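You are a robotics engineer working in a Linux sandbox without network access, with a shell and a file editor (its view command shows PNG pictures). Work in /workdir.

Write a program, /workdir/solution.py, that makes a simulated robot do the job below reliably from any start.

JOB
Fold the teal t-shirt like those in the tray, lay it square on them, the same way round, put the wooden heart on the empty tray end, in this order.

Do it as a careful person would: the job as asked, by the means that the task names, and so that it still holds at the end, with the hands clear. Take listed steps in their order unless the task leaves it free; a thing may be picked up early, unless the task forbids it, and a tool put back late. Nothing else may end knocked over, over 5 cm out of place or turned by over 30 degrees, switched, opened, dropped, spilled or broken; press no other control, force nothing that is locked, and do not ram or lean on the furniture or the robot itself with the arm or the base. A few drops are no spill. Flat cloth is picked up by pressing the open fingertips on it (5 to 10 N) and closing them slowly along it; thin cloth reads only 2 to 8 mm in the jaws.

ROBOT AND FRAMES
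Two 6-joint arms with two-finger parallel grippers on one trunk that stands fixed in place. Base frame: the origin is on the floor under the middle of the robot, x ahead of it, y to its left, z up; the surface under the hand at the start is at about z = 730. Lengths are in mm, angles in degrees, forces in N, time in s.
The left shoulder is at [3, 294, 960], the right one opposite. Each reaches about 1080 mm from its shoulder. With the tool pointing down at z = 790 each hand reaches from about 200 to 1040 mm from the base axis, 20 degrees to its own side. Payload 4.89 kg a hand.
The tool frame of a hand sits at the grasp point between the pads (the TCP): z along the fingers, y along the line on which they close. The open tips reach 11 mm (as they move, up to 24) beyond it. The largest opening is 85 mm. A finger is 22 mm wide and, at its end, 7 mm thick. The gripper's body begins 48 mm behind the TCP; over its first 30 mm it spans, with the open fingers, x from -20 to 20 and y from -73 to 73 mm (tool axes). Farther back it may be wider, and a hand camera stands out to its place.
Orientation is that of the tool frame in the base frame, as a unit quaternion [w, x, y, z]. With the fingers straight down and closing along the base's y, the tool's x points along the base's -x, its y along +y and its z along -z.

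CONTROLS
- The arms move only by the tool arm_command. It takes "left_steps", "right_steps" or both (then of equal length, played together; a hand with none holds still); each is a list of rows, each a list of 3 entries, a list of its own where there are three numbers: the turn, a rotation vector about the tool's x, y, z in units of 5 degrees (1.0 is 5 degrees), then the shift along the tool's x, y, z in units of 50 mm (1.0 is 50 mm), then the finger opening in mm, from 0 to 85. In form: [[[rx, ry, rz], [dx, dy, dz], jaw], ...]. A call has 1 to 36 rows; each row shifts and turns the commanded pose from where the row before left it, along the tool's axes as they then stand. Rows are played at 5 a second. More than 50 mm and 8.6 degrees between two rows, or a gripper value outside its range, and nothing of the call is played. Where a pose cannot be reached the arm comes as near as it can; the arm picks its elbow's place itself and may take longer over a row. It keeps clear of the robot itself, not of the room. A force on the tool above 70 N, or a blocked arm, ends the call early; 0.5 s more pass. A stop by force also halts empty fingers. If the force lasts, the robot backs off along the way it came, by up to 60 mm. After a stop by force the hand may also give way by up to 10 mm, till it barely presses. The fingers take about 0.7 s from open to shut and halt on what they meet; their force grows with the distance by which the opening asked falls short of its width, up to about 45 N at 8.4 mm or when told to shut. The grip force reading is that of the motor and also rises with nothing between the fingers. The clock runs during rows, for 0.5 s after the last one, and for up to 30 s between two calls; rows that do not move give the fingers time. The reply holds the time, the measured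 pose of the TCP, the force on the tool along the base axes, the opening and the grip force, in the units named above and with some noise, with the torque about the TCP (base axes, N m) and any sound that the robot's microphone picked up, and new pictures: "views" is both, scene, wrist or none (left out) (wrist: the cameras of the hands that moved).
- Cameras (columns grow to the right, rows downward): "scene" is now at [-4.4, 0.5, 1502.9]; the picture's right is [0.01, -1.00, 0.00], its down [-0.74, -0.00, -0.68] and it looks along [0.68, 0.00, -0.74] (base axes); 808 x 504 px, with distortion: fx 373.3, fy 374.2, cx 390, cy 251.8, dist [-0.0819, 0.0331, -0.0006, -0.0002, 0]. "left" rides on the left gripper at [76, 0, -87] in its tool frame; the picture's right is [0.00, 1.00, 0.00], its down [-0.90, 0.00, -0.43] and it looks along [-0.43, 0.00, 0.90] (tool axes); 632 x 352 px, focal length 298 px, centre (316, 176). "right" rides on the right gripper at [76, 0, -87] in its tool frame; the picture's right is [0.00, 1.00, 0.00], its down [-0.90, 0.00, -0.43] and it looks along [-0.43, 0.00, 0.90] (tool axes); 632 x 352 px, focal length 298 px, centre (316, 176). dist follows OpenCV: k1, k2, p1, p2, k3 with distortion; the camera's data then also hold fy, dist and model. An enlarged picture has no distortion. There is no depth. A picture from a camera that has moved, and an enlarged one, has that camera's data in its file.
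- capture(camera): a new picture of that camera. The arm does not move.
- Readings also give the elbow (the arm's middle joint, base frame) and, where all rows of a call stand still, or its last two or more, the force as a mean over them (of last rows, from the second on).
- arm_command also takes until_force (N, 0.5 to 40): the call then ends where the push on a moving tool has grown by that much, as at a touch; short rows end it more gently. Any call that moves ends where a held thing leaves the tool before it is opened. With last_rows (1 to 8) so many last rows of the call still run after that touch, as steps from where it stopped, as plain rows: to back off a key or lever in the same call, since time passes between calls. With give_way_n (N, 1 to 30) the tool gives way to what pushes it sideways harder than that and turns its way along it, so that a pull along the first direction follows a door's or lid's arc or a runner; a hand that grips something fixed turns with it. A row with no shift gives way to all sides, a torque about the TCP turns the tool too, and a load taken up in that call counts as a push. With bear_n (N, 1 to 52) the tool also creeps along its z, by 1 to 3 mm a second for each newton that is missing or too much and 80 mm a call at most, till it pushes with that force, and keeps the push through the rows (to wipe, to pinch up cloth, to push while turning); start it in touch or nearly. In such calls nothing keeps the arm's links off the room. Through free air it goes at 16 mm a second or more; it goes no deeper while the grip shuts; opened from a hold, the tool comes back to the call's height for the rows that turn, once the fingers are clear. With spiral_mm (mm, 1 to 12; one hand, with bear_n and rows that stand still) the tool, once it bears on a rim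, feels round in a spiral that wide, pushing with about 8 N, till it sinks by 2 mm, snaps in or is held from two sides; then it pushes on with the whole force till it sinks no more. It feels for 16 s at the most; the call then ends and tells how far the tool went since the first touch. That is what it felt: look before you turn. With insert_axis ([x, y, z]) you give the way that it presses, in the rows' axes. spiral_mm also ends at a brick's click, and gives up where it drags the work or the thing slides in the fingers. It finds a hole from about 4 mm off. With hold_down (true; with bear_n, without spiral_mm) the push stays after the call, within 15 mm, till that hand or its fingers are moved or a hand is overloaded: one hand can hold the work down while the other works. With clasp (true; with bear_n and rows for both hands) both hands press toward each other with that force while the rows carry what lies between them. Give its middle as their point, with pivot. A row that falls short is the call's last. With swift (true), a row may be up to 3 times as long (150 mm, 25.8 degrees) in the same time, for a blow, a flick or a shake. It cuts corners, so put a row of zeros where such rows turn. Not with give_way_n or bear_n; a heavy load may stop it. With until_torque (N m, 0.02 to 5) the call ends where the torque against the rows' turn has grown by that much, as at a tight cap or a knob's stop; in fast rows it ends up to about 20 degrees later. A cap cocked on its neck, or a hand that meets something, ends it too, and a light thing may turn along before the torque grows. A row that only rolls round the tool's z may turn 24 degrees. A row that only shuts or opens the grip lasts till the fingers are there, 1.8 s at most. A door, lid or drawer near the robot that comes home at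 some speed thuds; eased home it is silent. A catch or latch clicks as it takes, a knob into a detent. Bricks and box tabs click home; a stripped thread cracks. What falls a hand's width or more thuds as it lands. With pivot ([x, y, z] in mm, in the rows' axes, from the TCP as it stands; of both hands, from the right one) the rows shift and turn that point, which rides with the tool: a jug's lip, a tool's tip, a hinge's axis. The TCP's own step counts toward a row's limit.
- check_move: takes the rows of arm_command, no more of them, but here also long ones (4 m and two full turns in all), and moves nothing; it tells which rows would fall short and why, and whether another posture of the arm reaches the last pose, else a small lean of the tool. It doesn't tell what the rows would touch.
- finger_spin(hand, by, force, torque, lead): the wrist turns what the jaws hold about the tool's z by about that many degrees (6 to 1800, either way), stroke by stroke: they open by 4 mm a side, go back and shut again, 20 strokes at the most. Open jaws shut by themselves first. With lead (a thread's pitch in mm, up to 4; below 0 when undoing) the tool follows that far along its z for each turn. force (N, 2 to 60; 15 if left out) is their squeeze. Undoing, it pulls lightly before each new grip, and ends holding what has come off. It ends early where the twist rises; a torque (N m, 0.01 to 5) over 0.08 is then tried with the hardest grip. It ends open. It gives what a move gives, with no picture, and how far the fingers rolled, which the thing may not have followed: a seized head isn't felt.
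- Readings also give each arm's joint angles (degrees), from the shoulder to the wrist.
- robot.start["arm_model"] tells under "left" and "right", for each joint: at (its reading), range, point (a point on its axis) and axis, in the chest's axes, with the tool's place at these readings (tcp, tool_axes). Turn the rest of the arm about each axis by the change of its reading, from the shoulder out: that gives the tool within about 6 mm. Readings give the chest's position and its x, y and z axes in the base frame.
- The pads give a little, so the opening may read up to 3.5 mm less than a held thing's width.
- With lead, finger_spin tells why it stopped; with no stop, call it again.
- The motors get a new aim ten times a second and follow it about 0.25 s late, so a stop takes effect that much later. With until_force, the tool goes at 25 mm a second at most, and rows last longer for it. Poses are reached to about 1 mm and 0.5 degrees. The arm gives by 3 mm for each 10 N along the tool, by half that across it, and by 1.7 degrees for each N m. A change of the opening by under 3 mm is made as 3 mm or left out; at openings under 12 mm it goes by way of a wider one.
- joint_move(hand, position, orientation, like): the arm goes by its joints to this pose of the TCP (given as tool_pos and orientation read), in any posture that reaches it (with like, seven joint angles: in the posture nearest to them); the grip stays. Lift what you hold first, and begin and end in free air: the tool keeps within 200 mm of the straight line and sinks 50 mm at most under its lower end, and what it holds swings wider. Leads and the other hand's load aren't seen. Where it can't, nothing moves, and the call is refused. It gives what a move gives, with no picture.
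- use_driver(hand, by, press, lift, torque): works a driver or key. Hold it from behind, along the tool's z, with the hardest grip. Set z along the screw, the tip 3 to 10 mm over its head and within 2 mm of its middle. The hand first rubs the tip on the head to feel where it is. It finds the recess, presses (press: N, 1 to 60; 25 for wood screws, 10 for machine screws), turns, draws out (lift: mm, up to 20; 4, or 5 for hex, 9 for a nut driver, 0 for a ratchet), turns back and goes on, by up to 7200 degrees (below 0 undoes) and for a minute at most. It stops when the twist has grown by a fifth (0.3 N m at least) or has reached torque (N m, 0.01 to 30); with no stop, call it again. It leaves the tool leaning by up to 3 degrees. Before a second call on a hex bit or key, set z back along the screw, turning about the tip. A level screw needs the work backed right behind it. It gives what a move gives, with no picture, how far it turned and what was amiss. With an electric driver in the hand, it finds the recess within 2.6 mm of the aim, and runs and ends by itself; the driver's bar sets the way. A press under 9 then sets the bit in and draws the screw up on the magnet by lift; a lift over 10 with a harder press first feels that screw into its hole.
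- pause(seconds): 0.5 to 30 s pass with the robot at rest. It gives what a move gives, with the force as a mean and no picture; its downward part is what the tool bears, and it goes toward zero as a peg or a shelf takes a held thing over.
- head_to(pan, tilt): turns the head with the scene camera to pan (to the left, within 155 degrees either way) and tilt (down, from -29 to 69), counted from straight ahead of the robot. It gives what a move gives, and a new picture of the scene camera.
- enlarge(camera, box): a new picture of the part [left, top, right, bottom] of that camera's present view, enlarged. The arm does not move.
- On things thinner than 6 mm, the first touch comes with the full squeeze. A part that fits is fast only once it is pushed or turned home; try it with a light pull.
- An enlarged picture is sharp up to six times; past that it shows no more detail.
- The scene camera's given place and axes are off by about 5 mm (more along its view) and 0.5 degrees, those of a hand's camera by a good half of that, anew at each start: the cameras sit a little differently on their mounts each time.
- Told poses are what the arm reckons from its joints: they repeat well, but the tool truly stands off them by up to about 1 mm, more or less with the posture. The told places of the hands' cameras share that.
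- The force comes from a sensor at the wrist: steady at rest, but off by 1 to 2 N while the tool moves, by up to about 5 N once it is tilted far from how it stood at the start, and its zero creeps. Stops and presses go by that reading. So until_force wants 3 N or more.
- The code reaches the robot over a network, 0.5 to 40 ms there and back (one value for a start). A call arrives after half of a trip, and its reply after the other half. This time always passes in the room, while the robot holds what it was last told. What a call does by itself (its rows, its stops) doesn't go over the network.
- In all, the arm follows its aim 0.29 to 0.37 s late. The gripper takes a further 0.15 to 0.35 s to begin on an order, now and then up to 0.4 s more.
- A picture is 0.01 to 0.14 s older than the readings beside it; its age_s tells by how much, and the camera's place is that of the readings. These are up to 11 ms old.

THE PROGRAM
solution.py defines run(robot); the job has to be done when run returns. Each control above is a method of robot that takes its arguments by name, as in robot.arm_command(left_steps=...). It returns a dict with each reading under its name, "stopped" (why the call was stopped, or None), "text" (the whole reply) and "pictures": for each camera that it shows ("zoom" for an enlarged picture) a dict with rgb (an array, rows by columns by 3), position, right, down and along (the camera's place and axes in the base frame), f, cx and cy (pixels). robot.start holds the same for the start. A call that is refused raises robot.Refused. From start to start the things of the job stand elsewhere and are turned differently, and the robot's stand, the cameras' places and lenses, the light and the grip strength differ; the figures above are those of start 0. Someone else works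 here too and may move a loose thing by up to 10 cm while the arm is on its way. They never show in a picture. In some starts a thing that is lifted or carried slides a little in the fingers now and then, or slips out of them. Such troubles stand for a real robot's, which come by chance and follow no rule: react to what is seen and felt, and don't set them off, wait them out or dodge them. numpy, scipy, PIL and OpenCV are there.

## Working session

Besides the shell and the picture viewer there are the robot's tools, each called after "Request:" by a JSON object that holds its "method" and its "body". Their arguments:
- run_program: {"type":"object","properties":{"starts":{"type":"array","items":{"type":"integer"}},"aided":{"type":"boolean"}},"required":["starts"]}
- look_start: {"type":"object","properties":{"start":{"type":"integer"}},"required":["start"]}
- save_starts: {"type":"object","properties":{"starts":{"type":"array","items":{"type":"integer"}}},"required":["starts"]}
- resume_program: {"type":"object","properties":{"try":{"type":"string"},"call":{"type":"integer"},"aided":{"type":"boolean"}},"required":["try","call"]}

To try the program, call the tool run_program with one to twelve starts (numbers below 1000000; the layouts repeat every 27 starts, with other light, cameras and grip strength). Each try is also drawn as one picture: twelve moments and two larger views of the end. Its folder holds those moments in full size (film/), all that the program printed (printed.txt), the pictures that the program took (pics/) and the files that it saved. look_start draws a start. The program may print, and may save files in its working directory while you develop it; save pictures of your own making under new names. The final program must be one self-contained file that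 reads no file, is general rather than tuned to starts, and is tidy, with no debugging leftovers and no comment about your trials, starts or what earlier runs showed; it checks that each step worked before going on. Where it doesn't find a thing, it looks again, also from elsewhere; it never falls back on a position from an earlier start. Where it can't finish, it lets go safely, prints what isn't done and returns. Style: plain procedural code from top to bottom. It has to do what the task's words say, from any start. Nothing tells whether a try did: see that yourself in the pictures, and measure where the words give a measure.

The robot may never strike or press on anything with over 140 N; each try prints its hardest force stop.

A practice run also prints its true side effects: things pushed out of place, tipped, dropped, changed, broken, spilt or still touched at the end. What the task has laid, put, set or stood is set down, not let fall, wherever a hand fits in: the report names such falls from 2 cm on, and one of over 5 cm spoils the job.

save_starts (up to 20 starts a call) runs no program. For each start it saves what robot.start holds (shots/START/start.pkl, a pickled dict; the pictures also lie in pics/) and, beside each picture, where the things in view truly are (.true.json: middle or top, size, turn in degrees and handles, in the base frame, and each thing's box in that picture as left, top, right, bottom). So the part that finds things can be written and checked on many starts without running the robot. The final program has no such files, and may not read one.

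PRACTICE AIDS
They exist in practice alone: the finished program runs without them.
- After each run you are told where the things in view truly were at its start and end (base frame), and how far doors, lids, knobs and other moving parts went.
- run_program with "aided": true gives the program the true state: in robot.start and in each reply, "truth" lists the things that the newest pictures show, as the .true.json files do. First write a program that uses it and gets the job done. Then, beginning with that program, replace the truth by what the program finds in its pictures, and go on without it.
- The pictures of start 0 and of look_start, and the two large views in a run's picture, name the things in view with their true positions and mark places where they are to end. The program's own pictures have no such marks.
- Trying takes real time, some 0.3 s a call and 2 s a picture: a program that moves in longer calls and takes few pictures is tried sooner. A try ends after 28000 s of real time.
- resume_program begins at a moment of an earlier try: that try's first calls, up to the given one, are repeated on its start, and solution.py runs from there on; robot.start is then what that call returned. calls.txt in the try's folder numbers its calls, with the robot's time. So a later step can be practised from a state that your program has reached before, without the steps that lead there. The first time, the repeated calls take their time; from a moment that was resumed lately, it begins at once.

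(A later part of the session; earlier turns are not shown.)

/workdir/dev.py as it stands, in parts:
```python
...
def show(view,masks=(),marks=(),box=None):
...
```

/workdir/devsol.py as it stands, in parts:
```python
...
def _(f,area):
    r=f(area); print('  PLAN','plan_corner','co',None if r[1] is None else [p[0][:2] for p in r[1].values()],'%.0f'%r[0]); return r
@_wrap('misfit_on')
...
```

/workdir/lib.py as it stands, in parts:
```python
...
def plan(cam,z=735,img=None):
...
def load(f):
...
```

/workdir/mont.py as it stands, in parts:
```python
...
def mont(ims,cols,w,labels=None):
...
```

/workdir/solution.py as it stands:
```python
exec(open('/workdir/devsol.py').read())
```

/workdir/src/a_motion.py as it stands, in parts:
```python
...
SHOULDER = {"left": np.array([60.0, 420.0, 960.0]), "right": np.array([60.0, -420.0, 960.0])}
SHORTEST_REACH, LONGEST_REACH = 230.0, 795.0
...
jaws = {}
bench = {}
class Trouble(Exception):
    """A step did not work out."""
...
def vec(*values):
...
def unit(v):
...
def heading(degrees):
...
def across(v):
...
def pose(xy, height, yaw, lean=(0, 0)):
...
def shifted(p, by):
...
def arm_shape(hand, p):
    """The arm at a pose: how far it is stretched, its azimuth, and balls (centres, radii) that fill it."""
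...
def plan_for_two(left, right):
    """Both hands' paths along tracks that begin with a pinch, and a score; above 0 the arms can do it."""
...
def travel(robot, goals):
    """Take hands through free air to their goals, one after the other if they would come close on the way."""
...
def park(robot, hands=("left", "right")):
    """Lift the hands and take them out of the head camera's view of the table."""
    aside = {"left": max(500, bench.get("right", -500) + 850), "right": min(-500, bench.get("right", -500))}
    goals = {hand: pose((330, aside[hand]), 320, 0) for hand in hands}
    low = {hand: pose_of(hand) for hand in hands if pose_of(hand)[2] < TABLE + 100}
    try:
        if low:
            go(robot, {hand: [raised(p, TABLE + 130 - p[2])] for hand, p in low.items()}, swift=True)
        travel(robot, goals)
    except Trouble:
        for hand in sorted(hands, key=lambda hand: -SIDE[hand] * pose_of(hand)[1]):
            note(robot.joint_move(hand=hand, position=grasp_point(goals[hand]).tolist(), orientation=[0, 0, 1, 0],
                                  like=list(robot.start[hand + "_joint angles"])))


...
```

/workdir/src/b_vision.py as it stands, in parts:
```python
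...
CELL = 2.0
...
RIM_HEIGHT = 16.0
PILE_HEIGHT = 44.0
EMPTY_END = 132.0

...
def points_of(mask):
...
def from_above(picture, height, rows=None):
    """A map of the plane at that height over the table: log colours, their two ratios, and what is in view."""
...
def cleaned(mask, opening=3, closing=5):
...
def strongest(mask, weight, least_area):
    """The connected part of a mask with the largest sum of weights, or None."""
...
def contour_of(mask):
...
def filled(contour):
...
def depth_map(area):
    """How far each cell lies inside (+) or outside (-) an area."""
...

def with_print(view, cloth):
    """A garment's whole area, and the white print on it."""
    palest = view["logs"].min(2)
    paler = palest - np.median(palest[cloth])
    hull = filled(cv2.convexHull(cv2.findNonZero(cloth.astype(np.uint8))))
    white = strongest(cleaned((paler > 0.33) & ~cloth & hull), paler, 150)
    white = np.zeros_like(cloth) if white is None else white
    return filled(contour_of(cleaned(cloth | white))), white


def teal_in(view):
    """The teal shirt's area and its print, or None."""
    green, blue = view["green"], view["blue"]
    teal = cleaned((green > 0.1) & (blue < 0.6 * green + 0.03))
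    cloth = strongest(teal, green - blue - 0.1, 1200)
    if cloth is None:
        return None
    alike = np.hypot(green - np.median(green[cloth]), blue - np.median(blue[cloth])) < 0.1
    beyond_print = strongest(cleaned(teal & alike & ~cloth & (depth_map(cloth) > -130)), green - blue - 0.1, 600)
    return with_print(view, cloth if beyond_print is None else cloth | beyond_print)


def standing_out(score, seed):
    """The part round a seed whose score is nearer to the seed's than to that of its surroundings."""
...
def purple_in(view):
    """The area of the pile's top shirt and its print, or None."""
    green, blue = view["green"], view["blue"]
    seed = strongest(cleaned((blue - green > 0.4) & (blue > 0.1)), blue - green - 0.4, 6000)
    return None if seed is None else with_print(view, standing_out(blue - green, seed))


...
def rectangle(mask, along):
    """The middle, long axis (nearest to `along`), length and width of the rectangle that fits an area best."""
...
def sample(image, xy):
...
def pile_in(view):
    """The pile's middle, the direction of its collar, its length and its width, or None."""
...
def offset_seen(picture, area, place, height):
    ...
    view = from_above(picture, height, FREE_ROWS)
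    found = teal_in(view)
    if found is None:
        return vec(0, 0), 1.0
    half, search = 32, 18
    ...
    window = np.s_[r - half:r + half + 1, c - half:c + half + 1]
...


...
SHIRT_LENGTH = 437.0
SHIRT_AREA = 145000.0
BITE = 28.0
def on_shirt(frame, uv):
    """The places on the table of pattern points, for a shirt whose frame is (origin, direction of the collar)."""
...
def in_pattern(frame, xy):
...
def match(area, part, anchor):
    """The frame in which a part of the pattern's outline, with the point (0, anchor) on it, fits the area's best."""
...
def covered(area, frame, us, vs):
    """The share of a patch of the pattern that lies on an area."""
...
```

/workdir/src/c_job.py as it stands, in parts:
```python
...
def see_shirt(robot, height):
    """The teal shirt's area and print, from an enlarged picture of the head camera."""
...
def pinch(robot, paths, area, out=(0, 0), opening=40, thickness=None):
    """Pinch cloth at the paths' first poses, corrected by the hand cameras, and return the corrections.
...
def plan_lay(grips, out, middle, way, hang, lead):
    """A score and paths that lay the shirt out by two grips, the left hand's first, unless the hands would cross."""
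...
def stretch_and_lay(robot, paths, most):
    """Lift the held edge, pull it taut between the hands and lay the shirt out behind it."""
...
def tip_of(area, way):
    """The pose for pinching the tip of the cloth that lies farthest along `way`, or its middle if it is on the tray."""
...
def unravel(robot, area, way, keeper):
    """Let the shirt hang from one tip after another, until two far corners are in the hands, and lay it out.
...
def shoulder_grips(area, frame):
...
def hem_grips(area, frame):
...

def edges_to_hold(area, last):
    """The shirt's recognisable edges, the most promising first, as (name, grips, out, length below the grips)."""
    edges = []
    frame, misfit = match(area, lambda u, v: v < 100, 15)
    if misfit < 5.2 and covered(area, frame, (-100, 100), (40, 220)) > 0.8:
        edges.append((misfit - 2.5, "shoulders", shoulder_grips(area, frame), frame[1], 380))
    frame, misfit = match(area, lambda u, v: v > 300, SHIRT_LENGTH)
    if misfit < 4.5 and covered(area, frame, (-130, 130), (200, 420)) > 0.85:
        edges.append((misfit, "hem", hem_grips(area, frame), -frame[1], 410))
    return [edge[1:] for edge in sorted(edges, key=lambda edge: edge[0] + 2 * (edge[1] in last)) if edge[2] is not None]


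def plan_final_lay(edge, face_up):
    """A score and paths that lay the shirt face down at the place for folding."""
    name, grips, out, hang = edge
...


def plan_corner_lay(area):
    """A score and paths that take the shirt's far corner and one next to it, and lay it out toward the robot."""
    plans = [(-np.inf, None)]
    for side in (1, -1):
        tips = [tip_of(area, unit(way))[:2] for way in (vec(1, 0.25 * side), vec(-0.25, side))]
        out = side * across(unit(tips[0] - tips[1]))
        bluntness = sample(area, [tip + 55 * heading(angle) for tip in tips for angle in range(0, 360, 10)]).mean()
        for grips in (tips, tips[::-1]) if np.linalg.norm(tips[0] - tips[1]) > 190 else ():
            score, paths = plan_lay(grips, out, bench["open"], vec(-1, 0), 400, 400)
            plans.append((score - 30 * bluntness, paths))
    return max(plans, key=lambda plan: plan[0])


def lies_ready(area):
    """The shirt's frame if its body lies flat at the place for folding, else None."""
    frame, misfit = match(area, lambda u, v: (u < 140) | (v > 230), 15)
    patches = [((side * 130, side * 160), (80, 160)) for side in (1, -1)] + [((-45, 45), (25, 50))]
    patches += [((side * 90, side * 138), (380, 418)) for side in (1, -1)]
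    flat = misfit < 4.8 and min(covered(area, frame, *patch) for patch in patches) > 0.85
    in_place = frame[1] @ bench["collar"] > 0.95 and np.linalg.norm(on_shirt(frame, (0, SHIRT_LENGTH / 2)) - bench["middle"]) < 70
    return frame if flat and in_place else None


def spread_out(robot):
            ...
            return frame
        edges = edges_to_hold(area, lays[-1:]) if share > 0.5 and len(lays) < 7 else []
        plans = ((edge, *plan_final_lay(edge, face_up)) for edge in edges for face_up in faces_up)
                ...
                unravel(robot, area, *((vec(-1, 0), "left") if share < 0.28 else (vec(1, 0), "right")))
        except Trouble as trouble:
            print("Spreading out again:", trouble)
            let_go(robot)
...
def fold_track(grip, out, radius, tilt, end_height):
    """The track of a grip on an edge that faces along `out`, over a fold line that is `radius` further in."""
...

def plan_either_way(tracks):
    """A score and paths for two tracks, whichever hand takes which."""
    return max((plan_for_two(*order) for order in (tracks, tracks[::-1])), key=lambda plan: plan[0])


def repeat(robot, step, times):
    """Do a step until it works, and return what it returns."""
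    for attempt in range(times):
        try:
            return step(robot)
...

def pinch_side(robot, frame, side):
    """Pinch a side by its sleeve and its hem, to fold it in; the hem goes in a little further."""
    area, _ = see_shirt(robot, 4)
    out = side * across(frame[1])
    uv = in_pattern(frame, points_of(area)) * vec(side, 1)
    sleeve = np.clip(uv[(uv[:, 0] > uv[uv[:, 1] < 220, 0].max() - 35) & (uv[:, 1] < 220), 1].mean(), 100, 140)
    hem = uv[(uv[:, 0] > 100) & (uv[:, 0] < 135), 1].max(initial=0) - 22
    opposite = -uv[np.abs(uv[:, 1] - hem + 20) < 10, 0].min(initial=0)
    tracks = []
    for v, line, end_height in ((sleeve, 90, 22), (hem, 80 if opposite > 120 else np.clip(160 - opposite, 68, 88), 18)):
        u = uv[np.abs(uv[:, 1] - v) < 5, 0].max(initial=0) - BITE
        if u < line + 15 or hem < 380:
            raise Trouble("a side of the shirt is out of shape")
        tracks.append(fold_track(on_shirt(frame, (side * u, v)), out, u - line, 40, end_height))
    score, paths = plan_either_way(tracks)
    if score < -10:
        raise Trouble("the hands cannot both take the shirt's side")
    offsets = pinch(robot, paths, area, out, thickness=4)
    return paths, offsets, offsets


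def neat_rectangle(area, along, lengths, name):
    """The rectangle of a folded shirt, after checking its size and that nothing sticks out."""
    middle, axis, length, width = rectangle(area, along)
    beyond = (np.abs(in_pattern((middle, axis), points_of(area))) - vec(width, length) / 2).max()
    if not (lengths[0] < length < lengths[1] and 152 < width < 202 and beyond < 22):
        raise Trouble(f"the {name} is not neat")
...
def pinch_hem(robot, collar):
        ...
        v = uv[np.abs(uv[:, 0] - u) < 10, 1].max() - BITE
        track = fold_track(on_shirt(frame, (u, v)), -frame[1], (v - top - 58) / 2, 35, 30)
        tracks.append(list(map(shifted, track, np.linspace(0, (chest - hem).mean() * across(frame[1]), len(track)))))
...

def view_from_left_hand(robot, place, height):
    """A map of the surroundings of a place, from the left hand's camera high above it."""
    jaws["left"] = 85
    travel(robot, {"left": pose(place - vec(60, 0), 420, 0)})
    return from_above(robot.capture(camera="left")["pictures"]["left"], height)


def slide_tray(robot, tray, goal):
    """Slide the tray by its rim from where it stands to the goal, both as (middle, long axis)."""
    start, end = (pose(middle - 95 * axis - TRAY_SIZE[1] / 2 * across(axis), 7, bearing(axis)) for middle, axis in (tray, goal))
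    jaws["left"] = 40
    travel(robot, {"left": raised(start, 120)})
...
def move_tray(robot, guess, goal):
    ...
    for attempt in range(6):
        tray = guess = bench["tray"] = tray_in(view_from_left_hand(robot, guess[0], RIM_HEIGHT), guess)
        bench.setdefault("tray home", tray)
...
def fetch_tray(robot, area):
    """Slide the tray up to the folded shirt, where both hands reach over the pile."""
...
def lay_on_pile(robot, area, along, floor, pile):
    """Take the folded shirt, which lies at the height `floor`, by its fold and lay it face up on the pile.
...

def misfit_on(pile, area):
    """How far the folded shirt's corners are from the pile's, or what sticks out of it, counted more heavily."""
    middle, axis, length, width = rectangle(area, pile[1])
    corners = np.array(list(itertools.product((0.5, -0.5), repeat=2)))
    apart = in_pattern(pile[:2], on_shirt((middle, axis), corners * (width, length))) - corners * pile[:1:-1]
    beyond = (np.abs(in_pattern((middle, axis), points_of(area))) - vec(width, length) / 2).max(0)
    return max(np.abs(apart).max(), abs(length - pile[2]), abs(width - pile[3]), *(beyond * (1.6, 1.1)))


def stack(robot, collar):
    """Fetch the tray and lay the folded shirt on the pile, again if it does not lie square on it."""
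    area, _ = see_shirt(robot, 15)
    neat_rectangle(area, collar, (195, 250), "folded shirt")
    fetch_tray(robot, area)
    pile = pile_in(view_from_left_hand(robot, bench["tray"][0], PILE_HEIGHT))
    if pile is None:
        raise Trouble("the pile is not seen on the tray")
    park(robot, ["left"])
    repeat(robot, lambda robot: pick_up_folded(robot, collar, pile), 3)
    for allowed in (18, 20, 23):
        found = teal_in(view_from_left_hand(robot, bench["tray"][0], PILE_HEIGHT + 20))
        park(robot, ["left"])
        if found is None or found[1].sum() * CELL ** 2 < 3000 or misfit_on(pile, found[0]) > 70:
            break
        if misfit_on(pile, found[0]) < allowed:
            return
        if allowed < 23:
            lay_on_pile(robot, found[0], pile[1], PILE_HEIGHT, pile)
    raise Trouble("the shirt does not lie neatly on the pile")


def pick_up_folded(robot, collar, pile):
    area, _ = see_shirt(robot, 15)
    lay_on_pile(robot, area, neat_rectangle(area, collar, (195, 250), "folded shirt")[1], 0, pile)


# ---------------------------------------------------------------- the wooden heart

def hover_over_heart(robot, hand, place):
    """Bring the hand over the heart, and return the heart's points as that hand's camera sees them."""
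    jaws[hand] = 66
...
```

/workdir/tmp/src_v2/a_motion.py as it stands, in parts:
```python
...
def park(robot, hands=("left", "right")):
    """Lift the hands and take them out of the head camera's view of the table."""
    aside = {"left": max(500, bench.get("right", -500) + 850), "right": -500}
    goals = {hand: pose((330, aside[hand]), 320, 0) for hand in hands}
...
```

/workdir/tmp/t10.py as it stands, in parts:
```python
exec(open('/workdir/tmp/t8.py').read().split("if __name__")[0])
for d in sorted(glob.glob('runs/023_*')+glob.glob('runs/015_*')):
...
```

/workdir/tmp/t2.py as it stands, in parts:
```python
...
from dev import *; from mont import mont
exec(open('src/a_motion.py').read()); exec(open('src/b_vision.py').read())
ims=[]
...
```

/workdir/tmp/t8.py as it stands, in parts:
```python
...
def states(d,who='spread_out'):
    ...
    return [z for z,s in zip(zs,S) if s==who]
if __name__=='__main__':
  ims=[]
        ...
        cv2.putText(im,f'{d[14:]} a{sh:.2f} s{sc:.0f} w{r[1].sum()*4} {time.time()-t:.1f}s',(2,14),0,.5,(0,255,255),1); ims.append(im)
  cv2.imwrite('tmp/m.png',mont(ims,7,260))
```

```bash
cd /workdir; mkdir -p tmp/src_v3; cp src/*.py tmp/src_v3/; cat > ed.py <<'E'
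def sub(f,a,b):
    s=open(f).read(); assert s.count(a)==1,(f,a[:60],s.count(a)); open(f,'w').write(s.replace(a,b))
def between(f,a,b,new):
    s=open(f).read(); i=s.index(a); j=s.index(b,i) if b else len(s); open(f,'w').write(s[:i]+new+s[j:])
A,B,C='src/a_motion.py','src/b_vision.py','src/c_job.py'
E
python3 - <<'E'
from ed import *
sub(A,'''"right": min(-500, bench.get("right", -500))}''','''"right": -500}''')
sub(B,"EMPTY_END = 132.0","EMPTY_END = 120.0")
between(B,'def with_print','def teal_in','''def with_print(view, cloth, on_table):
    """A garment's whole area, and the white print on it; at the outline it must be paler than the table too."""
    palest = view["logs"].min(2)
    paler = palest - np.median(palest[cloth])
    hull = filled(cv2.convexHull(cv2.findNonZero(cloth.astype(np.uint8))))
    around = ~hull & (depth_map(hull) > -30)
    at_outline = max(0.33, np.percentile(paler[around], 95) + 0.08) if on_table else 0.33
    white = strongest(cleaned((paler > np.where(filled(contour_of(cloth)), 0.22, at_outline)) & ~cloth & hull), paler, 150)
    white = np.zeros_like(cloth) if white is None else white
    return filled(contour_of(cleaned(cloth | white))), white


''')
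sub(B,"def teal_in(view):","def teal_in(view, on_table=True):")
sub(B,"cloth if beyond_print is None else cloth | beyond_print)","cloth if beyond_print is None else cloth | beyond_print, on_table)")
sub(B,"standing_out(blue - green, seed))","standing_out(blue - green, seed), False)")
sub(B,"    found = teal_in(view)\n","    found = teal_in(view, height < PILE_HEIGHT)\n")
between(C,'def edges_to_hold','def plan_final_lay','''def edges_to_hold(area, last):
    """The shirt's recognisable edges, the most promising first, as (name, grips, out, length below the grips)."""
    shoulders, hem = match(area, lambda u, v: v < 100, 15), match(area, lambda u, v: v > 300, SHIRT_LENGTH)
    edges = []
    for frame, misfit in (shoulders,):
        if misfit < 5.2 and covered(area, frame, (-100, 100), (40, 220)) > 0.8:
            edges.append((misfit - 2.5, "shoulders", shoulder_grips(area, frame), frame[1], 380))
    for frame, misfit in (hem,):
        if misfit < 4.5 and covered(area, frame, (-130, 130), (200, 420)) > 0.85:
            edges.append((misfit, "hem", hem_grips(area, frame), -frame[1], 410))
    return [edge[1:] for edge in sorted(edges, key=lambda edge: edge[0] + 2 * (edge[1] in last)) if edge[2] is not None]


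''')
between(C,'def edges_to_hold','def plan_final_lay','''def edges_to_hold(area, last):
    """The shirt's recognisable edges, the most promising first, as (name, grips, out, length below the grips)."""
    by_shoulders, shoulder_misfit = match(area, lambda u, v: v < 100, 15)
    by_hem, hem_misfit = match(area, lambda u, v: v > 300, SHIRT_LENGTH)
    allowed = 6.7 if by_shoulders[1] @ by_hem[1] > 0.94 else 4.9
    edges = []
    if shoulder_misfit < allowed + 0.5 and covered(area, by_shoulders, (-100, 100), (40, 220)) > 0.8:
        edges.append((shoulder_misfit - 2, "shoulders", shoulder_grips(area, by_shoulders), by_shoulders[1], 380))
    if hem_misfit < allowed - 0.4 and covered(area, by_hem, (-130, 130), (200, 420)) > 0.85:
        edges.append((hem_misfit, "hem", hem_grips(area, by_hem), -by_hem[1], 410))
    return [edge[1:] for edge in sorted(edges, key=lambda edge: edge[0] + 2 * (edge[1] in last)) if edge[2] is not None]


''')
between(C,'def plan_corner_lay','def lies_ready','''def plan_corner_lay(area):
    """Paths that take two neighbouring corners of the shirt and lay it out toward the robot, or None."""
    tips = []
    for angle in (135, 100, 45, 0, -45, -100, -135):
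        tip = tip_of(area, heading(angle))[:2]
        if all(np.linalg.norm(tip - other) > 30 for other in tips):
            tips.append(tip)
    middle = vec(bench["open"][0], np.clip(0, bench["right"] + 290, bench["left"] - 305))
    points, plans = points_of(area), []
    for pair in itertools.combinations(tips, 2):
        out = across(unit(pair[1] - pair[0]))
        cut_off = ((points - pair[0]) @ out > 30).mean()
        bluntness = sample(area, [tip + 55 * heading(angle) for tip in pair for angle in range(0, 360, 10)]).mean()
        if cut_off < 0.15 and np.linalg.norm(pair[1] - pair[0]) > 190:
            for grips in (pair, pair[::-1]):
                score, paths = plan_lay(grips, out, middle, vec(-1, 0), 400, 400)
                if score > 32:
                    plans.append((0.3 * score - 40 * bluntness - 60 * cut_off, paths))
    return max(plans, key=lambda plan: plan[0])[1] if plans else None


''')
between(C,'''        edges = edges_to_hold(area, lays[-1:])''','''        except Trouble as trouble:
            print("Spreading''','''        edges = edges_to_hold(area, lays[-1:]) if share > 0.5 and len(lays) < 8 else []
        plans = ((edge, *plan_final_lay(edge, face_up)) for edge in edges for face_up in faces_up)
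        edge, _, paths = next((plan for plan in plans if plan[1] > 30), (None, None, None))
        if edge is None and share > 0.35 and len(lays) < 8 and (share > 0.7 or lays[-2:] != ["corners"] * 2):
            paths = plan_corner_lay(area)
        try:
            if edge is not None:
                lays.append(edge[0])
                pinch(robot, paths, area, edge[2], thickness=4)
                stretch_and_lay(robot, paths, 90)
            elif paths is not None:
                lays.append("corners")
                pinch(robot, paths, area)
                stretch_and_lay(robot, paths, 260)
            else:
                lays.clear()
                unravel(robot, area, *((vec(-1, 0), "left") if share < 0.28 else (vec(1, 0), "right")))
''')
between(C,'def pinch_side','def neat_rectangle','''def pinch_side(robot, frame, side):
    """Pinch a side by its sleeve and its hem, to fold it in; the hem goes in a little further."""
    area, _ = see_shirt(robot, 4)
    out = side * across(frame[1])
    uv = in_pattern(frame, points_of(area)) * vec(side, 1)
    tip = uv[uv[:, 1] < 220, 0].max()
    sleeve = np.clip(uv[(uv[:, 0] > tip - 35) & (uv[:, 1] < 220), 1].mean(), 100, 140)
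    hem = uv[(uv[:, 0] > 100) & (uv[:, 0] < 135), 1].max(initial=0) - 22
    opposite = -uv[np.abs(uv[:, 1] - hem + 20) < 10, 0].min(initial=0)
    sleeve_line = np.interp(tip, (200, 230), (94, 89))
    hem_line = 82 if opposite > 120 else np.clip(165 - opposite, 72, 88)
    tracks = []
    for v, line, end_height in ((sleeve, sleeve_line, 22), (hem, hem_line, 18)):
        u = uv[np.abs(uv[:, 1] - v) < 5, 0].max(initial=0) - BITE
        if u < line + 15 or hem < 380:
            raise Trouble("a side of the shirt is out of shape")
        tracks.append(fold_track(on_shirt(frame, (side * u, v)), out, u - line, 40, end_height))
    paths = plan_either_way(tracks)
    offsets = pinch(robot, paths, area, out, thickness=4)
    return paths, offsets, offsets


''')
between(C,'def plan_either_way','def repeat','''def plan_either_way(tracks):
    """Both hands' paths along two tracks, whichever hand takes which."""
    score, paths = max((plan_for_two(*order) for order in (tracks, tracks[::-1])), key=lambda plan: plan[0])
    if score < -10:
        raise Trouble("the shirt lies where the hands cannot both take it")
    return paths


''')
sub(C,'''    score, paths = plan_either_way(tracks)
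    if score < -10:
        raise Trouble("the hands cannot both take the hem")
''','''    paths = plan_either_way(tracks)
''')
sub(C,"(v - top - 58) / 2","(v - top - 68) / 2")
sub(C,"152 < width < 202","152 < width < 205")
between(C,'def view_from_left_hand','def slide_tray','''def view_from_left_hand(robot, place, height):
    """A map of the surroundings of a place, from the left hand's camera high above its near side."""
    jaws["left"] = 85
    hover = pose(place - vec(60, 0), 420, 0)
    while arm_shape("left", hover)[0] > LONGEST_REACH:
        hover = shifted(hover, 10 * unit(SHOULDER["left"][:2] - hover[:2]))
    travel(robot, {"left": hover})
    return from_above(robot.capture(camera="left")["pictures"]["left"], height)


''')
sub(C,"view_from_left_hand(robot, guess[0], RIM_HEIGHT)","view_from_left_hand(robot, guess[0] - vec(65, 0), RIM_HEIGHT)")
between(C,'def misfit_on','# ---------------------------------------------------------------- the wooden heart','''def misfit_on(pile, area):
    """How far the folded shirt is from lying neatly on the pile, on a scale where 25 is the limit.

    The pile's shirts measure a little more than their tops show, so falling short of them counts extra.
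    """
    middle, axis, length, width = rectangle(area, pile[1])
    corners, size, pile_size = np.array(list(itertools.product((0.5, -0.5), repeat=2))), vec(width, length), vec(pile[3], pile[2])
    apart = in_pattern(pile[:2], on_shirt((middle, axis), corners * size)) - corners * pile_size
    sticking_out = (np.abs(in_pattern((middle, axis), points_of(area))) - size / 2).max(0)
    return max(np.abs(apart).max(), *(size - pile_size), *(pile_size + 12 - size), *(sticking_out * (1.7, 1.2)))


def see_on_pile(robot):
    """The teal shirt's area on the pile, after checking that it lies face up."""
    found = teal_in(view_from_left_hand(robot, bench["tray"][0], PILE_HEIGHT + 20), False)
    park(robot, ["left"])
    if found is None or found[1].sum() * CELL ** 2 < 3000:
        raise Trouble("the shirt does not lie face up on the pile")
    return found[0]


def pick_up_folded(robot, collar, pile):
    area, _ = see_shirt(robot, 15)
    lay_on_pile(robot, area, neat_rectangle(area, collar, (195, 255), "folded shirt")[1], 0, pile)


def stack(robot, collar):
    """Fetch the tray and lay the folded shirt on the pile; laying it a second time squares it and widens it."""
    area, _ = see_shirt(robot, 15)
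    neat_rectangle(area, collar, (195, 255), "folded shirt")
    fetch_tray(robot, area)
    pile = pile_in(view_from_left_hand(robot, bench["tray"][0], PILE_HEIGHT))
    if pile is None:
        raise Trouble("the pile is not seen on the tray")
    park(robot, ["left"])
    repeat(robot, lambda robot: pick_up_folded(robot, collar, pile), 3)
    area = see_on_pile(robot)
    if 21 < misfit_on(pile, area) < 70 and rectangle(area, pile[1])[3] < pile[3] + 15:
        lay_on_pile(robot, area, pile[1], PILE_HEIGHT, pile)
        area = see_on_pile(robot)
    if misfit_on(pile, area) > 22:
        raise Trouble("the shirt does not lie neatly on the pile")


''')
s=open('devsol.py').read()
s=s.replace("""print('  PLAN','plan_corner','co',None if r[1] is None else [p[0][:2] for p in r[1].values()],'%.0f'%r[0])""","""print('  PLAN','plan_corner','co',None if r is None else [p[0][:2] for p in r.values()],int(r is not None))""")
open('devsol.py','w').write(s)
E
grep -H HEART runs/023_*/log.txt runs/015_*/log.txt | awk -F'[/:]' '{a[$2]=a[$2] $4} END{for(k in a) print k, a[k]}' | sed 's/HEART//g; s/  */ /g' | sort
cat > tmp/t12.py <<'E'
exec(open('/workdir/tmp/t8.py').read().split("if __name__")[0])
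ims=[]
for d in ['runs/023_start%d'%s for s in (2,11,14,15,23,19,17)]:
    for z in states(d)[1:]:
        v=from_above(lib.load(z),5); r=teal_in(v)
        sh=r[0].sum()*4/SHIRT_AREA
        if sh<0.33 or sh>1.05: continue
        t=time.time(); fu=[True] if r[1].sum()*4>900 else [False] if sh>.72 else [True,False]
        if fu==[False] and sh>.8 and lies_ready(r[0]) is not None: continue
        plans=((e,*plan_final_lay(e,f)) for e in (edges_to_hold(r[0],[]) if sh>.5 else []) for f in fu)
        e,sc,p=next((q for q in plans if q[1]>30),(None,0,None))
        if e is None: p=plan_corner_lay(r[0])
        c=points_of(r[0]).mean(0); im=show(v,r,[q[0][:2] for q in p.values()] if p else (),(*c,310)).copy()
        cv2.putText(im,f'{d[14:]} a{sh:.2f} {e and e[0]} w{r[1].sum()*4} {time.time()-t:.1f}s',(2,14),0,.5,(0,255,255),1); ims.append(im)
cv2.imwrite('tmp/m.png',mont(ims,8,230))
E
python3 tmp/t12.py
```

```text
015_start0 [ 874. -397.]
015_start1 [ 801. -305.] [ 801. -305.]
015_start10 [ 983. -306.] [ 983. -307.] [ 977. -423.] [493. 249.]
015_start12 [ 768. -526.]
015_start13 [ 741. -181.] [ 741. -181.]
015_start2 [871. 68.] [871. 68.]
015_start20 [ 872. -344.] [ 872. -344.] [ 900. -400.] [409. 282.]
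015_start21 [ 711. -498.] [ 711. -498.]
015_start4 [ 967. -373.]
015_start5 [ 899. -323.] [ 900. -323.] [ 914. -409.] [ 996. -377.] [462. 242.] [462. 242.] [426. 226.]
015_start7 [ 925. -381.] [ 925. -381.]
015_start9 [ 809. -311.] [ 809. -311.]
023_start10 [ 983. -307.] [ 976. -423.] [488. 243.] [806. 423.] [805. 422.] [790. 422.]
023_start11 [ 891. -464.]
023_start12 [ 768. -526.]
023_start14 [864. -46.] [904. -87.] [405. 400.] [691. 736.]
023_start15 [ 854. -413.] [ 900. -500.]
023_start16 [ 813. -318.] [ 899. -444.] [402. 178.] [625. 330.]
023_start17 [ 874. -498.] [ 874. -498.] [406. 165.] [513. 325.]
023_start18 [ 886. -305.] [ 888. -351.] [ 878. -296.] [389. 218.] [623. 516.]
023_start19 [ 910. -215.] [ 920. -352.] [398. 237.] [648. 476.]
023_start2 [871. 68.] [895. -61.] [403. 414.] [678. 712.]
023_start22 [ 855. -269.] [ 896. -359.] [ 659. -211.] [396. 199.] [531. 426.]
023_start23 [ 768. -270.]
```

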